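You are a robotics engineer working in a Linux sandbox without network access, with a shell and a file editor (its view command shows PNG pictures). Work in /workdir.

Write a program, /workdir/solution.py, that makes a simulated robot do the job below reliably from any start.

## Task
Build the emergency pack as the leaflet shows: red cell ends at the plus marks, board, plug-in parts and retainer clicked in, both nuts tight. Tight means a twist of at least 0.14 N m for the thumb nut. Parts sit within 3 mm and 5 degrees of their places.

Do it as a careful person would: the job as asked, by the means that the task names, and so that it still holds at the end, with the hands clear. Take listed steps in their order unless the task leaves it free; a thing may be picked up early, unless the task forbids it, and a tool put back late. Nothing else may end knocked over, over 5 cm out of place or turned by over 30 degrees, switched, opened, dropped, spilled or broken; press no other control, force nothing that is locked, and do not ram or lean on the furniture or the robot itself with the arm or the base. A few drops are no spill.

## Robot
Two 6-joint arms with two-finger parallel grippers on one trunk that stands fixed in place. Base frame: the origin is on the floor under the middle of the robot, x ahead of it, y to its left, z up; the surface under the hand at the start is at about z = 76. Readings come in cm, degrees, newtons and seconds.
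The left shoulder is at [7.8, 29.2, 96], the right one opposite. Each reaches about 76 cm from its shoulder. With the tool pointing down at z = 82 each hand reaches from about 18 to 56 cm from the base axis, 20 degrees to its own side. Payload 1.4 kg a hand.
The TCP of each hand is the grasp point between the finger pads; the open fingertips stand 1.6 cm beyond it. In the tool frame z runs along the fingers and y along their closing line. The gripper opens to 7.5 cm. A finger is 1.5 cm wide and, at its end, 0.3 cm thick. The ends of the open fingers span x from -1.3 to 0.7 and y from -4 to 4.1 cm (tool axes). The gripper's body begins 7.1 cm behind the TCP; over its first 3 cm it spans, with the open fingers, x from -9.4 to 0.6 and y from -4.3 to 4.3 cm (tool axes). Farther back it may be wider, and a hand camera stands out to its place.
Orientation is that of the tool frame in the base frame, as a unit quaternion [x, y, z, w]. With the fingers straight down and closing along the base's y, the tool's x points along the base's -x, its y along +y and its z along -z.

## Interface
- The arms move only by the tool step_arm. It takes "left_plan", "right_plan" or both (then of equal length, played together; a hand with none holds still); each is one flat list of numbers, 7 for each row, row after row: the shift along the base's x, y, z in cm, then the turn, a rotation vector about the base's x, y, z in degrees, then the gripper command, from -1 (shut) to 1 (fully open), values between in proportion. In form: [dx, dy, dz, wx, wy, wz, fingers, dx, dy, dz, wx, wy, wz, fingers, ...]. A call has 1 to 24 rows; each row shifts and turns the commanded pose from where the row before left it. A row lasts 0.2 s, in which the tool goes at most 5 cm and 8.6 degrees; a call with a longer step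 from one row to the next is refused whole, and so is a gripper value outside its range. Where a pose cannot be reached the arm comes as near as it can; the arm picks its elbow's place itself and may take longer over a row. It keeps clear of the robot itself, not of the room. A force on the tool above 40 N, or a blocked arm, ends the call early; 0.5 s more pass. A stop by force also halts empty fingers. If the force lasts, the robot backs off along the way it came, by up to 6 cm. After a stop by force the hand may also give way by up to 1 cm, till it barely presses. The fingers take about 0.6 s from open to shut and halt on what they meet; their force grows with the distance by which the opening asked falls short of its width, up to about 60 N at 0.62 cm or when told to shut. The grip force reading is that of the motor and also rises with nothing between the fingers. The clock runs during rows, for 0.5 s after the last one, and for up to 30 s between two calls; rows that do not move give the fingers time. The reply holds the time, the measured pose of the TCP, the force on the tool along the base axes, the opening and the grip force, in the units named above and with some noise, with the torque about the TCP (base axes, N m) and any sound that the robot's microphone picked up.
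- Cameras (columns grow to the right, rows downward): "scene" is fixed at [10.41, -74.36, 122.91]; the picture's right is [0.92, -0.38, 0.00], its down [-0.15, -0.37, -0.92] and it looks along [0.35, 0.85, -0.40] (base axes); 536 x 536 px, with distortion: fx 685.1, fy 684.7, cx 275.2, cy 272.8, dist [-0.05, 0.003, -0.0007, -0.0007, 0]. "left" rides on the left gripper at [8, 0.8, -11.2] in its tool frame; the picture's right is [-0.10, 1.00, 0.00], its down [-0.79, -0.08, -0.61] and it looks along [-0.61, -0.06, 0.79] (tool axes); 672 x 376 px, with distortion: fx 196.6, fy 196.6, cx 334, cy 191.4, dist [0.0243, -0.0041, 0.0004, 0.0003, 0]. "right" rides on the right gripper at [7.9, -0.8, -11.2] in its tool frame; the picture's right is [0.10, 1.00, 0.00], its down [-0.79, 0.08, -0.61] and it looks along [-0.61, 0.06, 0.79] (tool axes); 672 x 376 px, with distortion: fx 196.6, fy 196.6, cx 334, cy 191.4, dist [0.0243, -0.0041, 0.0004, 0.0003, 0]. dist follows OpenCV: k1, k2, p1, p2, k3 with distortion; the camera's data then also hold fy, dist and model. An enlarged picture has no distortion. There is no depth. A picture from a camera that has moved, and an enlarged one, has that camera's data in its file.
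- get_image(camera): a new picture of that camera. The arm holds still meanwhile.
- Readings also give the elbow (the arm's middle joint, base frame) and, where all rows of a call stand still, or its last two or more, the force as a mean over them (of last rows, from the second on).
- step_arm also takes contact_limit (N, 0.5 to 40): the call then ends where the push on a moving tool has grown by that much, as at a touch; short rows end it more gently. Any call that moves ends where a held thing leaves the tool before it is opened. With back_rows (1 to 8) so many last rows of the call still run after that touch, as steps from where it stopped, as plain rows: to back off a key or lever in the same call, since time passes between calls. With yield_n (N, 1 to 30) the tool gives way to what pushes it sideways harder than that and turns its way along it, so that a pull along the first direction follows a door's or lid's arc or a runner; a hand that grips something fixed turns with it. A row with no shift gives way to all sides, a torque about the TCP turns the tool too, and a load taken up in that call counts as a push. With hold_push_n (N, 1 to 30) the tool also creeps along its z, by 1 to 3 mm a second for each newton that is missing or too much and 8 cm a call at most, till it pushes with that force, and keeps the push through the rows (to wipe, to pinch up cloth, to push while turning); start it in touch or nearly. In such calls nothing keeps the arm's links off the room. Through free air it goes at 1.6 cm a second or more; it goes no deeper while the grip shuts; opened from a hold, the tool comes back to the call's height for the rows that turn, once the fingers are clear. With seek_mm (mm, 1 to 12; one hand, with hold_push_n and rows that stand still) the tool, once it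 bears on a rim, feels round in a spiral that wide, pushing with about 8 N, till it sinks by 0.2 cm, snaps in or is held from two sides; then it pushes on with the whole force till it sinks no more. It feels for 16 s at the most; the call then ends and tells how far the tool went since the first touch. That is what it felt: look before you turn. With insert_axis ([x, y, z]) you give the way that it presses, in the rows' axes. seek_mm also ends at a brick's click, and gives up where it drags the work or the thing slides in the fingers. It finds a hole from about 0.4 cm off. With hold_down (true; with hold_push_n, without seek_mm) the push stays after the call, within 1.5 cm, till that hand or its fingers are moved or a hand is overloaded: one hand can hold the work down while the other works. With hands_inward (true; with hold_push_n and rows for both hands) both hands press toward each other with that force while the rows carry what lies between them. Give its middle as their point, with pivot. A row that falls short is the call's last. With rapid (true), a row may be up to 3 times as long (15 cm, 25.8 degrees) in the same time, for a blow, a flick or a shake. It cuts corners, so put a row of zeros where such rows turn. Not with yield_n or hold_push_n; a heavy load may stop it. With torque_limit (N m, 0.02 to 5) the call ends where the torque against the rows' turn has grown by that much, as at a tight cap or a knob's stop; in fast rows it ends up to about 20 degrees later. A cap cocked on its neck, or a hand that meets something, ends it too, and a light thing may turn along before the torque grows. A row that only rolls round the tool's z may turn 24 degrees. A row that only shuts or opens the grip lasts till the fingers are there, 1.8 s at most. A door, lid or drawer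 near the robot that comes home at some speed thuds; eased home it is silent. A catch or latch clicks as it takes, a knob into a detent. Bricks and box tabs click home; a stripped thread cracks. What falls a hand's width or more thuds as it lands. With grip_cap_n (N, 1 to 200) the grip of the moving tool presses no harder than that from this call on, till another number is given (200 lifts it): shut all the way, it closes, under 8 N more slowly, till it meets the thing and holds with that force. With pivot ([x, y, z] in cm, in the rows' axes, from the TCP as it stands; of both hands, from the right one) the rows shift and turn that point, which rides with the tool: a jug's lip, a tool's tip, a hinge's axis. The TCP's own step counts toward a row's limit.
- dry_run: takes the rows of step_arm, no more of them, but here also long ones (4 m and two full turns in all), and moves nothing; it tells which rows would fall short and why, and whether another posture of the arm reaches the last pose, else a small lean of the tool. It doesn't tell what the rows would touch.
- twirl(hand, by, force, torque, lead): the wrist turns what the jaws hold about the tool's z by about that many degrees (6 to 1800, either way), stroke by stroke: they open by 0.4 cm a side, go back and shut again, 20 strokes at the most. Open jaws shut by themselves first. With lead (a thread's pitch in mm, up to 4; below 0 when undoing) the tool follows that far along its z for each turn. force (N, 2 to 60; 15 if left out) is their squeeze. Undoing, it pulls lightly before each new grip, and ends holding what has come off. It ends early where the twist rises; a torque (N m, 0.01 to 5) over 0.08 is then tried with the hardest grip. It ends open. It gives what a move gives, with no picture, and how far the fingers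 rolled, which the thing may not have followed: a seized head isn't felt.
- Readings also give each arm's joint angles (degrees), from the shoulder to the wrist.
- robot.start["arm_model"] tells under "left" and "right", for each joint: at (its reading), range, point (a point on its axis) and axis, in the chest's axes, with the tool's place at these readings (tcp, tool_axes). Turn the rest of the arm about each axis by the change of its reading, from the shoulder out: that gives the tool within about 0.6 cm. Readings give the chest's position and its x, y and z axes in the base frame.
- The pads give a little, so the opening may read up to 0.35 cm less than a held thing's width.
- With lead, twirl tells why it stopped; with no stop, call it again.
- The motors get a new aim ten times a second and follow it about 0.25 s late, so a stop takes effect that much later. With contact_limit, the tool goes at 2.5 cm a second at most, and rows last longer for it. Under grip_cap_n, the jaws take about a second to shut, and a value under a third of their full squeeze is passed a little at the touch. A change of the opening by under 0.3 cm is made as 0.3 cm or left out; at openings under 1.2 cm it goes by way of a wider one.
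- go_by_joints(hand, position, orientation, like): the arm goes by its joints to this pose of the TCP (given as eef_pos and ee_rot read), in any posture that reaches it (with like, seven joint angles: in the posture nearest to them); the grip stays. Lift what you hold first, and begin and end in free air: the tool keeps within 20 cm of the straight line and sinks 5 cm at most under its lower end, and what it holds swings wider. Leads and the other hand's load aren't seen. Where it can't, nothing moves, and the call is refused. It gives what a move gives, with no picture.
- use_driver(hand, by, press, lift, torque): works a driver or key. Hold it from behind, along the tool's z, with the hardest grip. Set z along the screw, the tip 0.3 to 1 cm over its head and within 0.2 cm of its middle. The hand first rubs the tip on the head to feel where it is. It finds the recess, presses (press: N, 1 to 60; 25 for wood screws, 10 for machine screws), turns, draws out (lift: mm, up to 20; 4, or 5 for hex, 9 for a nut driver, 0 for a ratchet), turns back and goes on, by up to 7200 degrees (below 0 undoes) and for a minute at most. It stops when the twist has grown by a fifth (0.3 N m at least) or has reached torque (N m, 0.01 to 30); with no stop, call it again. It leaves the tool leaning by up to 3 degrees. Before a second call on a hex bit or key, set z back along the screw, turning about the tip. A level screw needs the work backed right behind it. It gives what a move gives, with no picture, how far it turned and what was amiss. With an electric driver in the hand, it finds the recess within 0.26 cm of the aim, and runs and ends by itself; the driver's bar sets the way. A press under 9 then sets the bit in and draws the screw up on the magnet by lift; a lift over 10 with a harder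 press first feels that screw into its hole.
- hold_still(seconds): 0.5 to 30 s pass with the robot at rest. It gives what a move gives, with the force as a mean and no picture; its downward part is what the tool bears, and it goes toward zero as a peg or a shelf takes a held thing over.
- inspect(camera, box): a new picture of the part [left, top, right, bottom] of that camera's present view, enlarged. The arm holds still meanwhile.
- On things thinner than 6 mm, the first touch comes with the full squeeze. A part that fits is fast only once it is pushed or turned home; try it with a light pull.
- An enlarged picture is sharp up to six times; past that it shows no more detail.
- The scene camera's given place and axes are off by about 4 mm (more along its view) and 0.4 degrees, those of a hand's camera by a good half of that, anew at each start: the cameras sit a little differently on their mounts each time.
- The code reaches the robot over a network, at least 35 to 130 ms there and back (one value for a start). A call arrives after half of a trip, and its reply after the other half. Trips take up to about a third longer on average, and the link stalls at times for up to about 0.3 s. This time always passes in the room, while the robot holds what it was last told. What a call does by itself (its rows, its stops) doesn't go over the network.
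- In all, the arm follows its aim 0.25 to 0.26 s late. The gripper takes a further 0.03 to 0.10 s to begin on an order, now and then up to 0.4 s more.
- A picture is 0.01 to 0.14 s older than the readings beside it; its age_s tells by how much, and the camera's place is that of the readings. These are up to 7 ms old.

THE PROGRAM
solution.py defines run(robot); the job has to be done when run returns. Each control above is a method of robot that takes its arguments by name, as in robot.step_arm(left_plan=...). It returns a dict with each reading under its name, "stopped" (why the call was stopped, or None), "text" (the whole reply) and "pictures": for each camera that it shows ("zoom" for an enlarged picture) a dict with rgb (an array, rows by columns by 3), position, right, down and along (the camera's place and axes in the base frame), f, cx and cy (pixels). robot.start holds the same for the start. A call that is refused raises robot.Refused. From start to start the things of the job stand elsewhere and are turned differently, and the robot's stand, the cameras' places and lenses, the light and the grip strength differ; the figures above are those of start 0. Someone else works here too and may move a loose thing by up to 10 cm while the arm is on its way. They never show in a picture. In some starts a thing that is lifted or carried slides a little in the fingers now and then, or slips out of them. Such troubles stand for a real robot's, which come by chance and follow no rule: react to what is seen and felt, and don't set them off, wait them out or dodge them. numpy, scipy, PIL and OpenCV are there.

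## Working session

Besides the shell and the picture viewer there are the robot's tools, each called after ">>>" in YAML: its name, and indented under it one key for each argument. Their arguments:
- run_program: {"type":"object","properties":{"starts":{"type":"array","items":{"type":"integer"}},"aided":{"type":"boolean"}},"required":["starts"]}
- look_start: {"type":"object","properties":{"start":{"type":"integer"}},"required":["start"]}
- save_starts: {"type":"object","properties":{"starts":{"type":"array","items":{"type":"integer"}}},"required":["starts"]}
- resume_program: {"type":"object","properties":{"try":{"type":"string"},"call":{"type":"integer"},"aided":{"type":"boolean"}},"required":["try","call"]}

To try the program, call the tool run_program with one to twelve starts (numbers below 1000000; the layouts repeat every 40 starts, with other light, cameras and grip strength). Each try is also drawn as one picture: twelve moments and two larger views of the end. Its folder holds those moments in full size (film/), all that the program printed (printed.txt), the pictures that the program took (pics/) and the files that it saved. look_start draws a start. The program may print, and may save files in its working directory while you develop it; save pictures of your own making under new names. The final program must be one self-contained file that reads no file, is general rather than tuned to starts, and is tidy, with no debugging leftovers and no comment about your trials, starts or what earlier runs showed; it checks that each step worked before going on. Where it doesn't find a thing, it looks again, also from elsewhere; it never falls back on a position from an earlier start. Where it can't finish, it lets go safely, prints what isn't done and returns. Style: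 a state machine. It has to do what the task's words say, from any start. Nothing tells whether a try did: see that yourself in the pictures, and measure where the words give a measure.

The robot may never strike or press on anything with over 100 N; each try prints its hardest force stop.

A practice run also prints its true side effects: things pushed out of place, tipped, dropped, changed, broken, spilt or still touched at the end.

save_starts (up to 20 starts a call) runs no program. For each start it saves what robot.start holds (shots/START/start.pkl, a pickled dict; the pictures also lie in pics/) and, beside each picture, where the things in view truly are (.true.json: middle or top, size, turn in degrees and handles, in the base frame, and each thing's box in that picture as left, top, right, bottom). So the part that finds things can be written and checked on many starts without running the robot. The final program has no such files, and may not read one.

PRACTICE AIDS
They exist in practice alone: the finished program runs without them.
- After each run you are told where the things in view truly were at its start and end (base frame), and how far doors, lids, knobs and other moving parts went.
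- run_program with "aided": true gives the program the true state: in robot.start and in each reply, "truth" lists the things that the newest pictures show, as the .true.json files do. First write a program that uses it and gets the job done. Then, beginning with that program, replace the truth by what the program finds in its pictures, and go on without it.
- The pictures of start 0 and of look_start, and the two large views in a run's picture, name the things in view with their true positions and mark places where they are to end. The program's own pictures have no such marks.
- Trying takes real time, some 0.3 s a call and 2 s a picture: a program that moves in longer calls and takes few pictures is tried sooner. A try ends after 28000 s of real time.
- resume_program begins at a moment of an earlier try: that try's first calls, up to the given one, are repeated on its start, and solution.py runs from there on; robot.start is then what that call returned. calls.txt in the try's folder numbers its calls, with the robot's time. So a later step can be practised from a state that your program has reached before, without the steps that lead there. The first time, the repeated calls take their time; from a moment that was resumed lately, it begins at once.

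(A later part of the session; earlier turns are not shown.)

```bash
cd /workdir && cat src/k_robot.py src/j_bench.py
```

```text
# ----------------------------------------------------------- moving and seeing

# For the left arm: where the tool goes to view the table, its heading and its lean. The right one mirrors them.
STATIONS = [(30, 32, 99, 0, -10), (33, 16, 98, -60, 5), (42, 12, 97, -25, 15), (44, 34, 97, 10, 15),
            (32, 46, 97, 50, -5)]
PARKING = (28, 45, 96, 0, 0)
SHUT = 0.3


def station(side, x, y, z, yaw, lean):
    return pose([x, -SIDE[side] * y, z], tool_down(-SIDE[side] * yaw, lean))


class Worker:
    """Both arms at the bench: getting about, and finding and measuring things."""

    def __init__(self, robot):
        self.arms = [Arm(robot, side) for side in SIDE]
        self.bench = Bench()
        self.calibration = Calibration({arm.side: arm.kinematics for arm in self.arms})
        self.calibrated = False
        self.random = np.random.default_rng(0)

    def other(self, arm):
        return self.arms[arm is self.arms[0]]

    def free_arms(self):
        return [arm for arm in self.arms if arm.load is None]

    def travel(self, arm, goal, alone=True):
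        """Take the tool to a pose by a way that is clear; tells whether there was one."""
        if alone and not self.other(arm).steadying:
            self.park(self.other(arm))
        routes = find_route(arm, self.bench.ground(layer=4.2), goal)
        for route in itertools.islice(routes, 3):
            poses = arm.way(route)
            if arm.can_follow(poses):
                arm.follow(poses)
                if np.linalg.norm(gap(arm.pose, goal)[0]) > 2:
                    raise Trouble(f"the {arm.side} arm did not get there")
                return True
        return False

    def park(self, arm):
        goal = station(arm.side, *PARKING)
        if np.linalg.norm(gap(arm.pose, goal)[0]) > 6 and not self.travel(arm, goal, alone=False):
            raise Trouble(f"the {arm.side} arm finds no way out")

    def seat_camera(self, arm):
        """Find how the hand's camera sits, from a picture of the fingers."""
        arm.grip = 1.5
        self.park(arm)
        for _ in range(4):
            arm.fingers(1.5)
            seat = find_seat(arm.look(apply(arm.pose, -0.7 * X), 3.3), arm.opening)
            if seat is not None:
                arm.kinematics.seat = seat
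                return
            arm.line(shifted(arm.pose, [3, 2 * SIDE[arm.side], 0]))
        raise Trouble(f"the {arm.side} camera does not show its fingers")

    def survey(self, scatter=0.0):
        """Pictures of the whole table; `scatter` moves the stations about."""
        views = []
        for arm in self.free_arms():
            arm.grip, (width, height) = SHUT, arm.image_size
            for place in STATIONS:
                place = place + scatter * self.random.uniform(-1, 1, 5) * [3, 5, 1, 25, 10]
                if self.travel(arm, station(arm.side, *place)):
                    views += [arm.picture(box) for box in ([0, 0, width, height], [16, 0, width / 2 + 16, height / 2],
                                                           [width / 2 - 16, 0, width - 16, height / 2])]
        for arm in self.arms:
            own = [view for view in views if view.posture[0] == arm.side]
            if arm.table_colour is None and own:
                arm.table_colour = table_colour(own)
            for view in own:
                view.table = arm.table_colour
        return views

    def find_marks(self, views):
        """Find the case and the cover, and with them a first calibration; tells whether both arms saw them."""
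        for arm in self.arms:
            arm.kinematics.errors = Kinematics.USUAL.copy()
        self.calibration = Calibration({arm.side: arm.kinematics for arm in self.arms})
        for view in views:
            view.camera = self.calibration.camera(view.posture)
        found = [(name, view, fit) for view in views for name, fit in rough_sightings(view).items()]
        for name, least in MARKS.items():
            fits = [(view, fit) for kind, view, fit in found if kind == name and fit.support > least]
            groups = [[(view, fit) for view, fit in fits if alike(one.pose, fit.pose, 5, 20)] for _, one in fits]
            for view, fit in max(groups, key=lambda group: sum(fit.support - 0.4 for _, fit in group), default=[]):
                self.calibration.add(view, name, fit)
        if len(self.calibration.marks) < len(MARKS):
            return False
        self.calibration.solve()
        for view in views:
            self.sight_marks(view)
        sides = [view.posture[0] for (view, _), miss in self.calibration.solve().items() if miss < 8]
        return all(sides.count(side) >= 3 for side in SIDE)

    def sight_marks(self, view):
        sighted = [self.calibration.sight(view, name) for name in self.calibration.marks]
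        if any(sighted):
            self.calibration.solve()
        for name, T in self.calibration.marks.items():
            self.bench.things[name].move(T)
        return any(sighted)

    def calibrate(self, arm, wanted=7):
        """Look at the marks from the postures that tell the most about the arm's errors; tells which last showed."""
        calibration, good, shown = self.calibration, 0, {}
        weights = np.diag(1 / np.array([0.04, 0.04, 0.06, 0.3, 0.15, 0.1]))
        for attempt in range(2 * wanted):
            name = list(calibration.marks)[attempt % len(calibration.marks)]
            points = apply(calibration.marks[name], KINDS[name].hull[::7])
            tools, sights, costs = viewpoints(arm, self.bench.ground(), points, (22, 28, 35), 5.0)
            gains = {}
            for k in self.random.permutation(np.flatnonzero((costs < costs.min(initial=NEVER) + 3.5)))[:80]:
                posture = arm.side, arm.kinematics.reading(tools[k], arm.play), arm.play
                J = weights @ calibration.slopes(posture, name, calibration.marks[name])
                gains[k] = np.linalg.slogdet(np.eye(6) + J @ calibration.covariance @ J.T)[1] - 0.3 * costs[k]
            if any(self.travel(arm, tools[k]) for k in sorted(gains, key=gains.get, reverse=True)[:4]):
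                arm.rest()
                view = arm.look(apply(calibration.marks[name], KINDS[name].corners), 2.0)
                good += self.sight_marks(view)
                shown[name] = (view, name) in calibration.sightings
            if good == wanted:
                break
        return shown

    def view_of(self, points, margin, unlike=(), **options):
        """Go where some points can be seen well, if possible unlike in earlier views, and take a picture."""
        ground, choices = self.bench.ground(), []
        for arm in self.free_arms():
            tools, sights, costs = viewpoints(arm, ground, points, **options)
            for view in unlike:
                costs = costs + 5 * ramp(sights @ unit(points.mean(0) - view.camera[:3, 3]), 0.75, 0.95)
            choices += [(costs[k], arm, tools[k]) for k in np.argsort(costs)[:12:3]]
        for _, arm, tool in sorted(choices, key=lambda choice: choice[0]):
            arm.grip = SHUT
            if self.travel(arm, tool):
                arm.rest()
                view = arm.look(points, margin)
                self.bench.screen(view, points, [])
                return view
        raise OutOfSight("no arm can look there")

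    def examine(self, place, things):
        """Look closely at a place; gives whichever of these lost things lies there its pose."""
        kinds = {thing.kind.shaped(self.bench.assembly(thing)): thing for thing in reversed(things)}
        radius = max(kind.radius for kind in kinds)
        views = [self.view_of(place + circle(0, 0, radius, 0, 8), 1.5)]
        floor = self.bench.floor(place)
        guesses = [guess for kind in kinds for guess in first_guesses(views[0], kind, place, floor, 2.0 + (radius > 6))]
        enough = 0.42 if things[0].name in FIXTURES else 0.58
        for least in (enough - 0.13, enough - 0.08, enough - 0.04):
            ranked = ranked_guesses(guesses)
            merit, best = ranked[0]
            if merit < least:
                return None
            rivals = [score for score, guess in ranked
                      if guess.kind is not best.kind or best.kind.turn_between(guess.pose, best.pose) > 20]
            if len(views) > 1 and merit > enough + 0.1 and merit > max(rivals, default=0) + 0.04:
                break
            points = apply(best.pose, best.kind.hull)
            views.append(self.view_of(points, 0.8, unlike=views))
            guesses = [guess for score, guess in ranked[:6] if score > merit - 0.2]
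            silhouettes = {kind: Silhouette(views[-1], kind, points.mean(0)) for kind in kinds if PAINTS[kind.name]}
            for guess in guesses:
                guess.refine(views[-1], silhouettes.get(guess.kind), 0.7)
        merit, best = ranked_guesses(guesses)[0]
        middle = apply(best.pose, best.kind.centre)
        if merit < enough or any(np.linalg.norm(thing.middle - middle) < 0.7 for thing in self.bench.placed()):
            return None
        kinds[best.kind].move(self.bench.settled(best.kind, best.pose))
        return kinds[best.kind]

    def search(self, thing, tops, everywhere, near=None):
        """Look for a lost thing wherever these top views show its colour."""
        colour = PART_COLOURS.get(thing.kind.name)
        places = likely_places(tops, thing.kind, self.bench.open_ground(tops[0], thing.kind, everywhere))
        for place in (place for place in places if near is None or np.linalg.norm((place - near)[:2]) < 18):
            same = [other for other in self.bench.lost()
                    if other is not thing and colour and PART_COLOURS.get(other.kind.name) == colour]
            with contextlib.suppress(OutOfSight):
                if thing.pose is None:
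                    self.examine(place, [thing] + same)

    def search_near(self, thing, everywhere):
        """Look for a lost thing round the place where it last was."""
        views, points = [], circle(*thing.last[:2], 8 + thing.kind.radius, TABLE_Z + 1, 8)
        with contextlib.suppress(OutOfSight):
            if self.examine(thing.last, [thing]):
                return
            for _ in range(3):
                views.append(self.view_of(points, 5.0, unlike=views, distances=(29, 36, 45)))
        if views:
            self.search(thing, top_views(views), everywhere, thing.last)


# ------------------------------------------------------------------- bench

LEAFLET_HALF, LEAFLET_LEAN, LEAFLET_TOP, LEAFLET_DEPTH = 21.0, 13.4, 26.5, 19.3


class Bench:
    """What is known about the table and the things on it."""

    def __init__(self):
        self.things = all_things()
        self.case = self.things["case"]
        self.leaflet, self.leaflet_doubt = None, 4.0
        self.table, self.table_corners = np.zeros(CHART_CELLS, bool), None

    def map_out(self, top):
        """Find the leaflet and the table's edges in a top view; tells whether they show."""
        self.leaflet = find_leaflet(top)
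        if self.leaflet is None:
            return False
        inside = [apply(thing.pose, thing.kind.hull) for thing in self.placed()]
        self.table_corners = find_table(top, np.vstack(inside + [apply(self.leaflet, rectangle(0, 9, -21, 21, 0))]))
        (near, right, _), (far, left, _) = self.table_corners
        chart = np.zeros(CHART_CELLS, np.uint8)
        paint(chart, rectangle(max(near, 19), min(far, self.leaflet[0, 3] + 12), max(right, -52), min(left, 52), 0), 1)
        self.table = chart > 0
        return True

    def lost(self):
        return [thing for thing in self.things.values() if thing.pose is None and not thing.fitted and not thing.missing]

    def lose_near(self, place, reach):
        """Give up what is known of the loose things near a place."""
        for thing in self.placed():
            near = np.linalg.norm((apply(thing.pose, thing.kind.hull) - place)[:, :2], axis=1).min() < reach
            if near and thing.host is not None and not thing.fitted:
                thing.lose()

    def placed(self, without=()):
        return [thing for thing in self.things.values()
                if thing.pose is not None and not thing.held and thing not in without]

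    def neighbours(self, things, among):
        """Those of some things that lie close to these, the nearest first."""
        points = np.vstack([np.full((1, 2), NEVER)] + [apply(thing.pose, thing.kind.hull)[:, :2] for thing in things])
        apart = {other: cKDTree(points).query(apply(other.pose, other.kind.hull)[:, :2])[0].min()
                 for other in among if other not in things}
        return [other for other in sorted(apart, key=apart.get) if apart[other] < 5]

    def leaflet_solids(self):
        grow = self.leaflet_doubt
        for step in np.arange(0, LEAFLET_LEAN, 0.5):
            height = LEAFLET_TOP * (step + 0.5) / LEAFLET_LEAN
            yield apply(self.leaflet, rectangle(step - grow, LEAFLET_DEPTH + grow, -LEAFLET_HALF - grow,
                                                LEAFLET_HALF + grow, height))

    def ground(self, without=(), reserved=None, layer=0.0):
        """The heights of all but some things. A layer over the whole table stands for what may lie elsewhere."""
        solids = [apply(thing.pose, corners) for thing in self.placed(without) for corners, _ in thing.kind.shape.solids]
        if self.leaflet is not None:
            solids += self.leaflet_solids()
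        if self.lost():
            layer = max(layer, 3.0)
        if layer:
            solids.append(rectangle(0, 100, -75, 75, TABLE_Z + layer))
        return Ground(solids, self.table, reserved)

    def parts(self, thing):
        return [part for part in self.things.values() if part.host is thing and part.fitted]

    def family(self, thing):
        """A thing and all that is fitted to it."""
        return [thing] + [member for part in self.parts(thing) for member in self.family(part)]

    def assembly(self, thing):
        """The shape of a thing with all that is fitted to it."""
        if not self.parts(thing):
            return thing.kind.shape
        shape = Shape().add(thing.kind.shape)
        for part in self.parts(thing):
            shape.add(self.assembly(part), part.seat)
        return shape

    def spread(self, thing, shift, turn):
        """How far a thing that has not been lifted may lie from where it was seen."""
        flat = self.flattened(thing.kind, thing.pose)[0] < 0.5 or thing.fitted
        tilt = 0.6 if flat else 5.0
        spread = spread_about(thing.pose, thing.middle, [shift, shift, 0.12 if flat else 0.2], [tilt, tilt, turn])
        if thing.kind.name == "button":
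            spread[5, 5] += 25
        return spread

    def screen(self, view, points, without):
        """Tell a view which other things may hide these points."""
        eye, middle = view.camera[:3, 3], points.mean(0)
        view.screens = view.screens[:view.own_screens]
        for thing in self.placed(without):
            others = apply(thing.pose, thing.kind.hull)
            beside = np.linalg.norm(np.cross(others - eye, unit(middle - eye)), axis=1).min()
            if beside < np.linalg.norm(points - middle, axis=1).max() + 1:
                view.screens.append((thing.kind.shape, inv(view.camera) @ thing.pose, -0.03))

    def open_ground(self, top, kind, everywhere=False):
        """For each spot of a top view, how likely a lost thing of this kind is to show there (0 to 1)."""
        chance = np.zeros(top.rgb.shape[:2], np.float32)
        (near, right, _), (far, left, _) = self.table_corners
        fill(chance, top.project(rectangle(near - 3, far, right, left, TABLE_Z)), 1)
        for glow, value in ((2.5, 0.3), (0.6, 0)):
            for thing in self.placed():
                fixture = thing.name in FIXTURES and kind.name not in FIXTURES
                if (thing.kind is kind or not (everywhere or fixture)) and (not value or thing.name in MARKS):
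                    corners = apply(thing.pose, thing.kind.hull)
                    fill(chance, top.project((corners[:, None] + circle(0, 0, glow, 0, 8)).reshape(-1, 3)), value)
        behind = np.vstack([rectangle(-0.5, 0, -21.5, 21.5, 0), rectangle(39, 40, -35, 35, 0)])
        fill(chance, top.project(apply(self.leaflet, behind)), 0)
        return chance

    def floor(self, place):
        """The height of the table, or of the flat thing on it, at a place."""
        for name, height in (("block", 0.6), ("rest", 0.4)):
            thing = self.things[name]
            if thing.pose is not None and (np.abs(apply(inv(thing.pose), place)) < thing.kind.corners.max(0))[:2].all():
                return TABLE_Z + height
        return TABLE_Z

    def flattened(self, kind, T):
        """How far a pose is tilted, and the same pose made to lie flat on its floor."""
        level, middle = kind.squared(T), apply(T, kind.centre)
        lie = max(kind.lies, key=lambda lie: lie[2] @ level[2, :3])
        R = level[:3, :3] @ lie.T
        flat = kind.lying(rz(heading([R[0, 0] + R[1, 1], R[1, 0] - R[0, 1]])) @ lie, middle, self.floor(middle))
        return angle_between(lie[2], level[2, :3]), flat @ inv(level) @ T

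    def settled(self, kind, T):
        """A measured pose, made to lie flat on its floor where it nearly does."""
        tilt, flat = self.flattened(kind, T)
        sunk = apply(flat, kind.centre)[2] - apply(T, kind.centre)[2]
        return flat if tilt < min(3.5, 15 / kind.radius) and sunk > -0.3 else shifted(T, max(sunk, 0) * Z)


VIEW_TURNS = grid(range(-100, 101, 25), (-30, -15, 0, 15, 30, 45), (-22, 0, 22))
VIEW_AXES = np.array([tool_down(yaw, lean) @ rx(tilt) for yaw, lean, tilt in VIEW_TURNS])
SHUT_HAND = np.vstack([BODY_POINTS, place_fingers(0.3, 0)[::6]])


def viewpoints(arm, ground, points, distances=(18, 23, 29, 36, 45), clearance=3.0):
    """Tool poses from which the hand's camera shows these points, with the ways it then looks and the costs."""
    target, mount = points.mean(0), arm.kinematics.mount
    axes = np.repeat(rz(heading(target - arm_base(arm.side))) @ VIEW_AXES, len(distances), 0)
    distance = np.tile(distances, len(VIEW_AXES))
    sights = axes @ mount[:3, :3] @ unit([0, -0.42, 1])
    tools = np.tile(np.eye(4), (len(axes), 1, 1))
    tools[:, :3, :3], tools[:, :3, 3] = axes, target - sights * distance[:, None] - axes @ mount[:3, 3]
    costs = reach_cost(arm, ground, tools) + 0.09 * distance + 5 * (1 + sights[:, 2])
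    hand = carried(tools, SHUT_HAND)
    costs += NEVER * (ground.above(ground.wide, hand) < clearance) + 0.5 * np.maximum(21 - hand[..., 0].min(1), 0)
    cameras = tools @ mount
    seen = (points - cameras[:, None, :3, 3]) @ cameras[:, :3, :3]
    u, v = (seen[..., :2] / np.maximum(seen[..., 2:], 0.1)).transpose(2, 0, 1)
    costs += 8 * ((np.abs(u) > 1.5) | (v < -0.9) | (v > np.minimum(np.abs(u) * 1.4, 0.55) - 0.13)).mean(1)
    rays = target - sights[:, None] * np.linspace(1, 16, 30)[:, None]
    costs += 4 * (ground.above(ground.heights, rays) < 0) * (target[2] > ground.heights[chart_cells(target)])
    costs += np.nan_to_num(np.abs(inverse(arm.side, tools) - arm.q).max(1)) / 90
    usable = np.flatnonzero(costs < NEVER)
    return tools[usable], sights[usable], costs[usable]
```

```bash
cd /workdir && cat src/d_vision.py src/f_parts.py
```

```text
# ------------------------------------------------------------------ vision

def fill(image, pixels, value):
    """Fill the outline of some pixels."""
    corners = np.round(np.clip(pixels, -30000, 30000) * 16).astype(np.int32)
    cv2.fillConvexPoly(image, cv2.convexHull(corners), float(value), cv2.LINE_8, 4)


class View:
    """A picture without distortion, with the pose of its camera (x right, y down, z ahead)."""

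    def __init__(self, picture, camera):
        self.rgb = picture["rgb"]
        self.f, self.centre = float(picture["f"]), np.array([picture["cx"], picture["cy"]], float) - 0.5
        self.size = np.array(self.rgb.shape[1::-1])
        self.camera = camera
        self.smooth = cv2.GaussianBlur(self.rgb.astype(np.float32), (0, 0), 0.8)
        self.screens = []        # shapes in front of the scene: (shape, pose in the camera's frame, margin)
        self.own_screens = 0     # how many of them belong to the hand
        self.posture = None      # the arm's side, joint readings and play
        self.table = None        # the table's colour as this camera shows it

    def pixels(self, points):
        """Pixels of points given in the camera's frame."""
        return points[..., :2] / np.maximum(points[..., 2:], 0.1) * self.f + self.centre

    def project(self, points):
        return self.pixels(apply(inv(self.camera), points))

    def ray(self, pixels):
        flat = (np.asarray(pixels, float) - self.centre) / self.f
        return np.concatenate([flat, np.ones_like(flat[..., :1])], -1) @ self.camera[:3, :3].T

    def on_plane(self, pixels, z):
        ray, eye = self.ray(pixels), self.camera[:3, 3]
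        return eye + ray * ((z - eye[2]) / np.minimum(ray[..., 2:], -1e-3))

    def within(self, pixels, border=3):
        return ((pixels > border) & (pixels < self.size - 1 - border)).all(-1)

    def screened(self, points):
        """Which points, in the camera's frame, lie behind the fingers or what they hold."""
        hidden = np.zeros(len(points), bool)
        for shape, T, margin in self.screens:
            back = inv(T)
            hidden |= shape.hides(apply(back, points), back[:3, 3], margin)
        return hidden

    def clear(self):
        """A mask of the pixels that the hand leaves free."""
        mask = np.ones(self.rgb.shape[:2], np.uint8)
        for shape, T, _ in self.screens[:self.own_screens]:
            for corners, _ in shape.solids:
                fill(mask, self.pixels(apply(T, corners)), 0)
        return cv2.erode(mask, np.ones((5, 5), np.uint8))

    def scale(self, point):
        """Pixels to the centimetre at a point."""
        return self.f / max(apply(inv(self.camera), point)[2], 1.0)

    @functools.lru_cache(maxsize=3)
    def tints(self):
        """Lightness, warmth (red against blue) and greenness, as logarithms of the ratios to the table's."""
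        red, green, blue = np.log((self.smooth + 8) / np.float32(self.table + 8)).transpose(2, 0, 1)
        return (red + green + blue) / 3, red - blue, green - (red + blue) / 2

    def colours(self, pixels):
        pixels = np.asarray(pixels, np.float32)
        grid = pixels.reshape(-1, pixels.shape[-2], 2) if pixels.ndim > 2 else pixels.reshape(-1, 1, 2)
        found = cv2.remap(self.smooth, grid, None, cv2.INTER_LINEAR, borderMode=cv2.BORDER_REPLICATE)
        return found.reshape(pixels.shape[:-1] + (3,))

    @functools.lru_cache(maxsize=3)
    def slopes(self, slack):
        """For eight directions, how much of an edge lies within about `slack` pixels (0 to 1)."""
        level = self.smooth.mean(2) + 25.0
        gx, gy = (cv2.Sobel(self.smooth, cv2.CV_32F, *d, ksize=3) / 8 for d in ((1, 0), (0, 1)))
        xx, xy, yy = (gx * gx).mean(2), (gx * gy).mean(2), (gy * gy).mean(2)
        strength = np.sqrt(xx + yy) / level
        strength = strength ** 2 / (strength ** 2 + EDGE_CONTRAST ** 2)
        direction = 0.5 * np.arctan2(2 * xy, xx - yy)
        disc = cv2.getStructuringElement(cv2.MORPH_ELLIPSE, (slack // 2 * 2 + 1,) * 2)
        along = [np.float32(strength * np.cos(direction - k * math.pi / 8) ** 8) for k in range(8)]
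        return np.array([cv2.GaussianBlur(cv2.dilate(values, disc), (0, 0), 0.5 * slack) for values in along])


EDGE_CONTRAST = 0.015
EDGE_BLUR = 3.5
SIZE_DOUBT = 0.02


def visible_edges(shape, T, view, spacing=6.0, most=900):
    """Points on the edges of a shape at pose T that the view shows, about `spacing` pixels apart."""
    M = inv(view.camera) @ T
    eye = inv(M)[:3, 3]
    distance = np.linalg.norm(shape.corners() - eye, axis=1)
    index, fraction = shape.samples(eye, spacing * 0.5 * (distance.min() + distance.mean()) / view.f)
    points = shape.points(index, fraction)[0]
    seen = apply(M, points)
    keep = np.flatnonzero((seen[:, 2] > 1) & view.within(view.pixels(seen)))
    keep = keep[::1 + len(keep) // (2 * most)]
    keep = keep[~shape.hides(points[keep], eye)]
    keep = keep[~view.screened(seen[keep])]
    return index[keep], fraction[keep]


def distinct(pixels, normals, ranks, spacing):
    """Which edge points have no stronger edge running so close that the two blur into one."""
    first, second = cKDTree(pixels).query_pairs(0.6 * spacing + EDGE_BLUR, output_type="ndarray").T
    apart = pixels[second] - pixels[first]
    across = np.abs((apart * normals[first]).sum(1))
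    merged = (np.abs((normals[first] * normals[second]).sum(1)) > 0.9) & (across < EDGE_BLUR)
    merged &= np.linalg.norm(apart, axis=1) ** 2 - across ** 2 < (0.6 * spacing) ** 2
    keep = np.ones(len(pixels), bool)
    keep[first[merged & (ranks[first] < ranks[second] - 0.1)]] = False
    keep[second[merged & (ranks[second] < ranks[first] - 0.1)]] = False
    return keep


def edge_points(shape, T, view, spacing=6.0, most=900):
    """The distinct edge points of a shape, with their pixels and normals in the view."""
    index, fraction = visible_edges(shape, T, view, spacing, most)
    points, directions = shape.points(index, fraction)
    eye = apply(inv(T), view.camera[:3, 3])
    points = points + shape.insets(index, eye)
    pixels, normals = edge_pixels(points, directions, T, view)
    keep = distinct(pixels, normals, shape.ranks(index, eye), spacing)
    return points[keep], pixels[keep], normals[keep]


def edge_pixels(points, directions, T, view):
    """Pixels of edge points, and the normals of their edges in the picture."""
    M = inv(view.camera) @ T
    pixels = view.pixels(apply(M, points))
    along = view.pixels(apply(M, points + 0.01 * directions)) - pixels
    along /= np.linalg.norm(along, axis=1)[:, None] + 1e-9
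    return pixels, np.column_stack([-along[:, 1], along[:, 0]])


def edge_candidates(view, pixels, normals, reach):
    """Offsets along the normals at which the picture has an edge, and their weights."""
    steps = np.arange(-reach - 2, reach + 3, dtype=float)
    tangents = np.column_stack([normals[:, 1], -normals[:, 0]])
    line = pixels[:, None] + steps[None, :, None] * normals[:, None]
    rows = [view.colours(line + k * tangents[:, None]) for k in (-1.5, 0, 1.5)]
    profile = sum(rows) / 3
    across = np.sqrt(((profile[:, 2:] - profile[:, :-2]) ** 2).mean(2)) / 2
    lengthwise = np.sqrt(((rows[2] - rows[0])[:, 1:-1] ** 2).mean(2)) / 3
    before, here, after = across[:, :-2], across[:, 1:-1], across[:, 2:]
    peak = (here >= before) & (here > after) & (lengthwise[:, 1:-1] < 0.6 * here)
    offsets = steps[2:-2] + 0.5 * (before - after) / np.minimum(before - 2 * here + after, -1e-6) * peak
    strength = here / (profile[:, 2:-2].mean(2) + 25.0)
    return offsets, peak * strength ** 2 / (strength ** 2 + EDGE_CONTRAST ** 2)


def nudge(T, step):
    """A pose moved by a shift and a turn in its own axes."""
    return T @ pose(step[:3], rot(step[3:]))


class Fit:
    """A pose found in pictures, the share of the edges that agree, and its information matrix."""

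    def __init__(self, T, support=0.0, information=None, count=0):
        self.pose, self.support, self.information, self.count = T, support, information, count


def fit_edges(shape, T, views, spread, reaches=(8, 4, 3), prior=None):
    """Refine a pose till the shape's edges lie on those of the views.

    `spread` tells how far, along and about its own axes, it may lie from `prior`. The shape may swell a little.
    """
    prior = T if prior is None else prior
    stiffness = np.eye(7) / SIZE_DOUBT ** 2
    stiffness[:6, :6] = np.diag(1.0 / np.square(spread)) if np.ndim(spread) == 1 else np.linalg.inv(spread)
    result, swell = Fit(T, information=stiffness[:6, :6]), 0.0
    low, high = shape.corners().min(0), shape.corners().max(0)
    for reach in reaches:
        found = []
        for view in views:
            points, pixels, normals = edge_points(shape, T, view)
            if len(points) >= 6:
                found.append((view, points, pixels, normals) + edge_candidates(view, pixels, normals, reach))
        if not found:
            return result
        for width in (0.6 * reach, 0.45 * reach, 0.33 * reach, 0.25 * reach):
            width = max(width, 0.8)
            off = inv(prior) @ T
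            H, g = stiffness.copy(), -stiffness @ np.concatenate([off[:3, 3], rotvec(off), [swell]])
            agree = []
            for view, points, pixels, normals, offsets, weights in found:
                M, outward = inv(view.camera) @ T, (2 * points - low - high) / (high - low).max()
                seen = apply(M, points + swell * outward)
                errors = offsets - ((view.pixels(seen) - pixels) * normals).sum(1)[:, None]
                merit = weights / (1 + (errors / width) ** 2) ** 2
                best = np.arange(len(points)), merit.argmax(1)
                error, weight = errors[best], merit[best]
                pull = np.column_stack([normals, -(normals * seen[:, :2]).sum(1) / seen[:, 2]])
                pull = (pull * view.f / seen[:, 2:]) @ M[:3, :3]
                J = np.column_stack([pull, np.radians(np.cross(points, pull)), (pull * outward).sum(1)])
                J[points[:, 2] >= shape.round_from, 5] = 0
                weight = weight * min(0.5, 60.0 / len(points))
                H += J.T @ (J * weight[:, None])
                g += J.T @ (weight * error)
                agree.append(weights[best] * np.exp(-0.5 * (error / 1.5) ** 2))
            step = np.linalg.solve(H, g)
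            T, swell = nudge(T, step[:6]), swell + step[6]
        agree = np.concatenate(agree)
        result = Fit(T, float(agree.mean()), H[:6, :6] - np.outer(H[6, :6], H[6, :6]) / H[6, 6], len(agree))
        result.swell = swell
    return result


def search_edges(shape, poses, view, reach, slack=3.0, keep=3, axes=(X, Y)):
    """The best of the given poses, with their scores; each is tried with shifts of up to `reach` along two axes."""
    maps = view.slopes(round(slack))
    ranked = []
    for T in poses:
        points, pixels, normals = edge_points(shape, T, view, 8.0, 200)
        if len(points) < 6:
            continue
        bins = np.round(np.arctan2(normals[:, 1], normals[:, 0]) * 8 / math.pi).astype(int) % 8
        placed = apply(T, points)
        first, second = (view.project(placed + 0.1 * axis) * 10 - pixels * 10 for axis in axes)
        step = max(0.9 * slack / np.median(np.maximum(np.hypot(*first.T), np.hypot(*second.T))), reach / 30)
        line = np.arange(-math.ceil(reach / step), math.ceil(reach / step) + 1) * step
        shifts = grid(line, line)
        shifts = shifts[np.hypot(*shifts.T) <= reach + step / 2]
        at = pixels + shifts[:, :1, None] * first + shifts[:, 1:, None] * second
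        u, v = (np.clip(at[..., k] + 0.5, 0, view.size[k] - 1).astype(np.int32) for k in (0, 1))
        scores = maps[bins, v, u].mean(1)
        best = scores.argmax()
        ranked.append((float(scores[best]), shifted(T, shifts[best] @ np.array(axes))))
    ranked.sort(key=lambda item: -item[0])
    return ranked[:keep]


def across_sight(view, point):
    """Two axes square to the line of sight to a point."""
    sight = unit(point - view.camera[:3, 3])
    first = unit(np.cross(view.camera[:3, 1], sight))
    return first, np.cross(sight, first)


def find_shape(shape, T, view, spread, reach):
    """The best fit of a shape to a picture, within about `reach` of pose T."""
    axes = across_sight(view, apply(T, shape.corners().mean(0)))
    slack = max(3.0, reach * view.scale(T[:3, 3]) / 12)
    starts = [T] + [start for _, start in search_edges(shape, [T], view, reach, slack, 1, axes)]
    fits = [fit_edges(shape, start, [view], spread, (int(3 * slack), int(2 * slack), 4, 3), T) for start in starts]
    return max(fits, key=lambda fit: fit.support)


def spread_about(T, centre, shifts, turns, axes=np.eye(3)):
    """Covariance, in the own axes of pose T, of shifts along given axes and turns about them at `centre`."""
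    R = T[:3, :3]
    J = np.zeros((6, 6))
    J[:3, :3] = J[3:, 3:] = R.T @ axes
    J[:3, 3:] = R.T @ np.radians(np.cross(axes.T, T[:3, 3] - centre)).T
    return J @ np.diag(np.square(np.append(shifts * np.ones(3), turns * np.ones(3)))) @ J.T


# ------------------------------------------------------------------- parts

def finger_points():
    """Points on the rims of both fingers: x, z, side, share of the spare opening, and thickness."""
    points = []
    for z in (1.6, 1.35, 1.1, 0.8, 0.5, 0.2, -0.2, -0.6, -1.1, -1.6, -2.2, -2.9, -3.6, -4.3, -5.0, -5.8):
        back, front, _, outer = (np.interp(-z, -FINGER[:, 0], FINGER[:, k]) for k in range(1, 5))
        back = min(back, np.interp(-z, [-1.6, 5.8], [0.0, -9.5]))
        for x in np.linspace(back, front, 4 if z == 1.6 else 2):
            points += [(x, z, side, share, share * outer) for side in (-1, 1) for share in (0, 0.5, 1)]
    return np.array(points).T


FINGER_POINTS = finger_points()
BODY_POINTS = np.vstack([grid([-9.4, 0.6], np.linspace(-4.3, 4.3, 6), [-7.1, -10.1, -14]),
                         grid(np.linspace(-7.9, -0.9, 5), [-4.3, 4.3], [-7.1]),
                         grid([-8.5, -0.5], [-4, 0, 4], [-18, -22]), grid([3, 5.5], [-1, 1], [-12]),
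                         grid([-1.3, 1.3], [-2.1, 0, 2.1], [-2.2, 0.6]) @ ry(37.7) + [7.95, 0, -11.22]])


def place_fingers(widths, spare):
    """Finger points in the tool frame, as they sweep from `widths` to `spare` more on each side."""
    x, z, side, share, thickness = FINGER_POINTS
    y = side * (np.asarray(widths, float)[..., None] / 2 + share * spare + thickness)
    return np.stack(np.broadcast_arrays(x, y, z), -1)


def carried(poses, points):
    """Points given in the frames of an array of poses."""
    return points @ poses[:, :3, :3].transpose(0, 2, 1) + poses[:, None, :3, 3]


class Kind:
    """What a sort of thing is like: how it can lie, its symmetry and where it can be pinched."""

    def __init__(self, name, rests, others=(), turns=(0,), spin=None, pinches=()):
        self.name, self.shape = name, SHAPES[name]
        self.rests = list(rests)                      # rotations in which it may be put down
        self.lies = self.rests + list(others)         # and in which it may be found
        self.turns = [pose(rotation=rz(a)) for a in turns]
        self.spin = spin                              # of a round thing: its axis, and one across it
        self.pinches = pinches                        # point, closing axis, width, depths, cost
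        self.corners = self.shape.corners()
        low, high = self.corners.min(0), self.corners.max(0)
        self.centre, self.radius = (low + high) / 2, float(np.linalg.norm(high - low) / 2)
        self.reach = float(np.linalg.norm(self.corners[self.corners[:, 2] < 0.2, :2], axis=1).max())     # of its foot
        self.hull = grid(*[np.linspace(a, b, 2 + int((b - a) / 1.5)) for a, b in zip(low, high)])
        self._grasps = None

    def shaped(self, shape):
        """This kind with another shape, as it has with parts fitted."""
        if shape is self.shape:
            return self
        kind = copy.copy(self)
        kind.shape, kind._grasps = shape, None
        return kind

    def lying(self, rotation, place, floor=TABLE_Z):
        """Its pose when it lies so turned, with its middle over `place`."""
        middle = rotation @ self.centre
        return pose([place[0] - middle[0], place[1] - middle[1], floor - (self.corners @ rotation[2]).min()], rotation)

    def turn_between(self, A, B):
        """The angle between two poses, leaving out turns that make no difference."""
        if self.name in ("cell", "nut"):
            return angle_between(A[:3, :3] @ self.spin[0], B[:3, :3] @ self.spin[0])
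        return min(np.linalg.norm(gap(A, B @ turn)[1]) for turn in self.turns)

    def squared(self, T, across=None):
        """The pose of a round thing, spun till its cross axis is level or lies along `across`."""
        if self.spin is None:
            return T
        axis, cross = (T[:3, :3] @ v for v in self.spin)
        if across is None and abs(axis[2]) > 0.8:
            return T
        wanted = np.cross(axis, Z) if across is None else across
        angle = math.degrees(math.atan2(np.cross(cross, wanted) @ axis, cross @ wanted))
        angle = angle if across is None else wrap(2 * angle) / 2
        return T @ pose(rotation=rot(self.spin[0] * angle))

    def grasps(self):
        """Tool poses in the thing's frame, with their widths and costs."""
        if self._grasps is None:
            found = []
            for point, axis, width, depths, cost in self.pinches:
                first = unit(np.cross(axis, Z)) if abs(axis[2]) < 0.9 else X
                for angle, sign, depth in itertools.product(range(0, 360, 5), (-1, 1), depths):
                    z, y = rot(axis * angle) @ first, sign * axis
                    if self.rests[1:] or self.lies[1:] or self.spin or z[2] < -0.55:
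                        R = np.column_stack([np.cross(y, z), y, z])
                        tip = [0.0 if self.name == "nut" else 0.085, 0.0, 1.6 - depth]
                        found.append((pose(point - R @ tip, R), width, cost + max(depths) - depth))
            poses, widths, costs = (np.array(column) for column in zip(*found))
            hand = np.concatenate([place_fingers(widths + 0.26, 0.3),
                                   np.broadcast_to(BODY_POINTS, (len(poses),) + BODY_POINTS.shape)], 1)
            free = np.array([self.shape.depth_inside(p).max() < -0.08 for p in carried(poses, hand)])
            self._grasps = poses[free], widths[free], costs[free]
        return self._grasps


def all_kinds():
    level, on_head = np.eye(3), rx(180)
    wide, narrow = [ry(90), ry(-90)], [rx(90), rx(-90)]
    around = [rz(a) @ X for a in range(0, 180, 30)]
    kinds = [Kind("rest", [level], turns=(0, 180)), Kind("block", [level])]
    for name, (_, half_x, half_y) in PLUGS.items():
        if name == "button":
            pinches = [((0, 0, z), axis, 1.1, depths, cost) for axis in (X, Y)
                       for z, depths, cost in ((2.0, (0.0, 0.2, 0.35), 0.0), (2.7, (0.3,), 0.2))]
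            pinches.append(((0, 0, 1.7), Z, 3.4, (0.0, 0.3), 1.5))
            kinds.append(Kind(name, [level] + wide, [on_head], range(0, 360, 90), (Z, Y), pinches))
        else:
            pinches = [((0, 0, 1.35), Y, 2 * half_y + 0.4, (0.0, 0.15, 0.3), 0.0),
                       ((0, 0, 1.35), X, 2 * half_x + 0.4, (0.0, 0.3), 0.0), ((0, 0, 1.0), Z, 2.0, (0.0, 0.3), 1.0)]
            kinds.append(Kind(name, [level] + wide, [narrow[0], on_head], (0, 180), None, pinches))
    pinches = [((0, 0, 2.5), X, 3.6, (0.0, 0.15, 0.3), 0.0), ((0, 0, 2.5), Y, 1.04, (0.3,), 0.0),
               ((0, 0, 0.85), X, 3.2, (0.0, 0.35), 0.5), ((0, 0, 2.29), Z, 1.22, (0.3,), 1.5)]
    kinds.append(Kind("retainer", [level] + narrow, [on_head], (0, 180), None, pinches))
    pinches = [((0, 0, 0), X, 2 * CELL_RADIUS, (0.3,), 0.0), ((0, 0, 0), Y, 5.0, (0.15, 0.4), 1.0)]
    kinds.append(Kind("cell", [level], [], (0,), (Y, X), pinches))
    pinches = [((0, 0, 0.8), axis, 2.16, (0.2, 0.5), 0.0) for axis in around] + [((0, 0, 0.65), Z, 1.3, (0.4,), 1.0)]
    kinds.append(Kind("nut", [level], [wide[0]], range(0, 360, 30), (Z, Y), pinches))
    pinches = [((-0.8, 0, 1.5), axis, 2.2, (0.1, 0.4, 0.8), 0.0) for axis in (X, Y)]
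    kinds.append(Kind("board", [level], pinches=pinches))
    pinches = [((x, 0, 1.5), Y, 5.8, (0.3, 0.9), 0.15 * abs(x)) for x in range(-8, 9, 4)]
    kinds.append(Kind("cover", [level], pinches=pinches))
    pinches = [((x, 0, 0.7), Y, 5.8, (0.1, 0.5), 0.1 * abs(x)) for x in range(-8, 9, 4)]
    pinches += [((k * POST_X, 0, 2.8), axis, 1.1, (0.5,), 2.0) for k in (-1, 1) for axis in around]
    kinds.append(Kind("case", [level], pinches=pinches))
    return {kind.name: kind for kind in kinds}


KINDS = all_kinds()
FIXTURES = ("rest", "block")


class Thing:
    """A thing on the bench. A part has a seat: its pose, when fitted, in the frame of its host."""

    def __init__(self, name, kind, host=None, seat=None):
        self.name, self.kind = name, KINDS[kind]
        self.host, self.seat = host, seat
        self.seen = None         # its pose when last seen loose; None while it is lost
        self.last = None         # where it was when it got lost
        self.missing = False     # whether the search for it was given up
        self.fitted = False
        self.fast = False        # whether it has clicked in or is tight
        self.in_hand = None      # its pose in the tool frame while it is held
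        self.gripped = None      # and that pose as it followed from the grip

    @property
    def pose(self):
        return self.seen if not self.fitted else None if self.host.pose is None else self.home

    @property
    def held(self):
        return self.host.held if self.fitted else self.in_hand is not None

    def lose(self, place=None):
        """Note that it is not where it was thought to be; a fitted part is lost with its host."""
        if self.fitted:
            return self.host.lose()
        self.last = self.middle if place is None else np.append(place[:2], TABLE_Z + 1)
        self.seen = self.in_hand = None

    def unfit(self):
        """Note that it is not in its seat after all."""
        self.seen, self.fitted = self.home, False
        self.lose()

    def move(self, T):
        """Note a new pose; a fitted part takes its host along."""
        if self.fitted:
            self.host.move(T @ inv(self.seat))
        else:
            self.seen = T

    @property
    def middle(self):
        return apply(self.pose, self.kind.centre)

    @property
    def home(self):
        return self.host.pose @ self.seat


def all_things():
    """The case, its parts in the leaflet's order, and the fixtures."""
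    case = Thing("case", "case")
    board = Thing("board", "board", case, pose([BOARD_X, 0, BOARD_Z]))
    things = [case, board] + [Thing(name, name, board, pose([x, 0, 0.3])) for name, (x, _, _) in PLUGS.items()]
    things += [Thing(f"cell {k + 1}", "cell", case, pose([x, 0, 0.4 + CELL_RADIUS])) for k, x in enumerate(CELL_XS)]
    things += [Thing("retainer", "retainer", case, pose([CELL_BAY_X, 0, 0.2])),
               Thing("cover", "cover", case, pose([0, 0, 1.3]))]
    things += [Thing(f"nut {k + 1}", "nut", case, pose([x, 0, 3.9])) for k, x in enumerate((POST_X, -POST_X))]
    return {thing.name: thing for thing in things + [Thing("rest", "rest"), Thing("block", "block")]}
```

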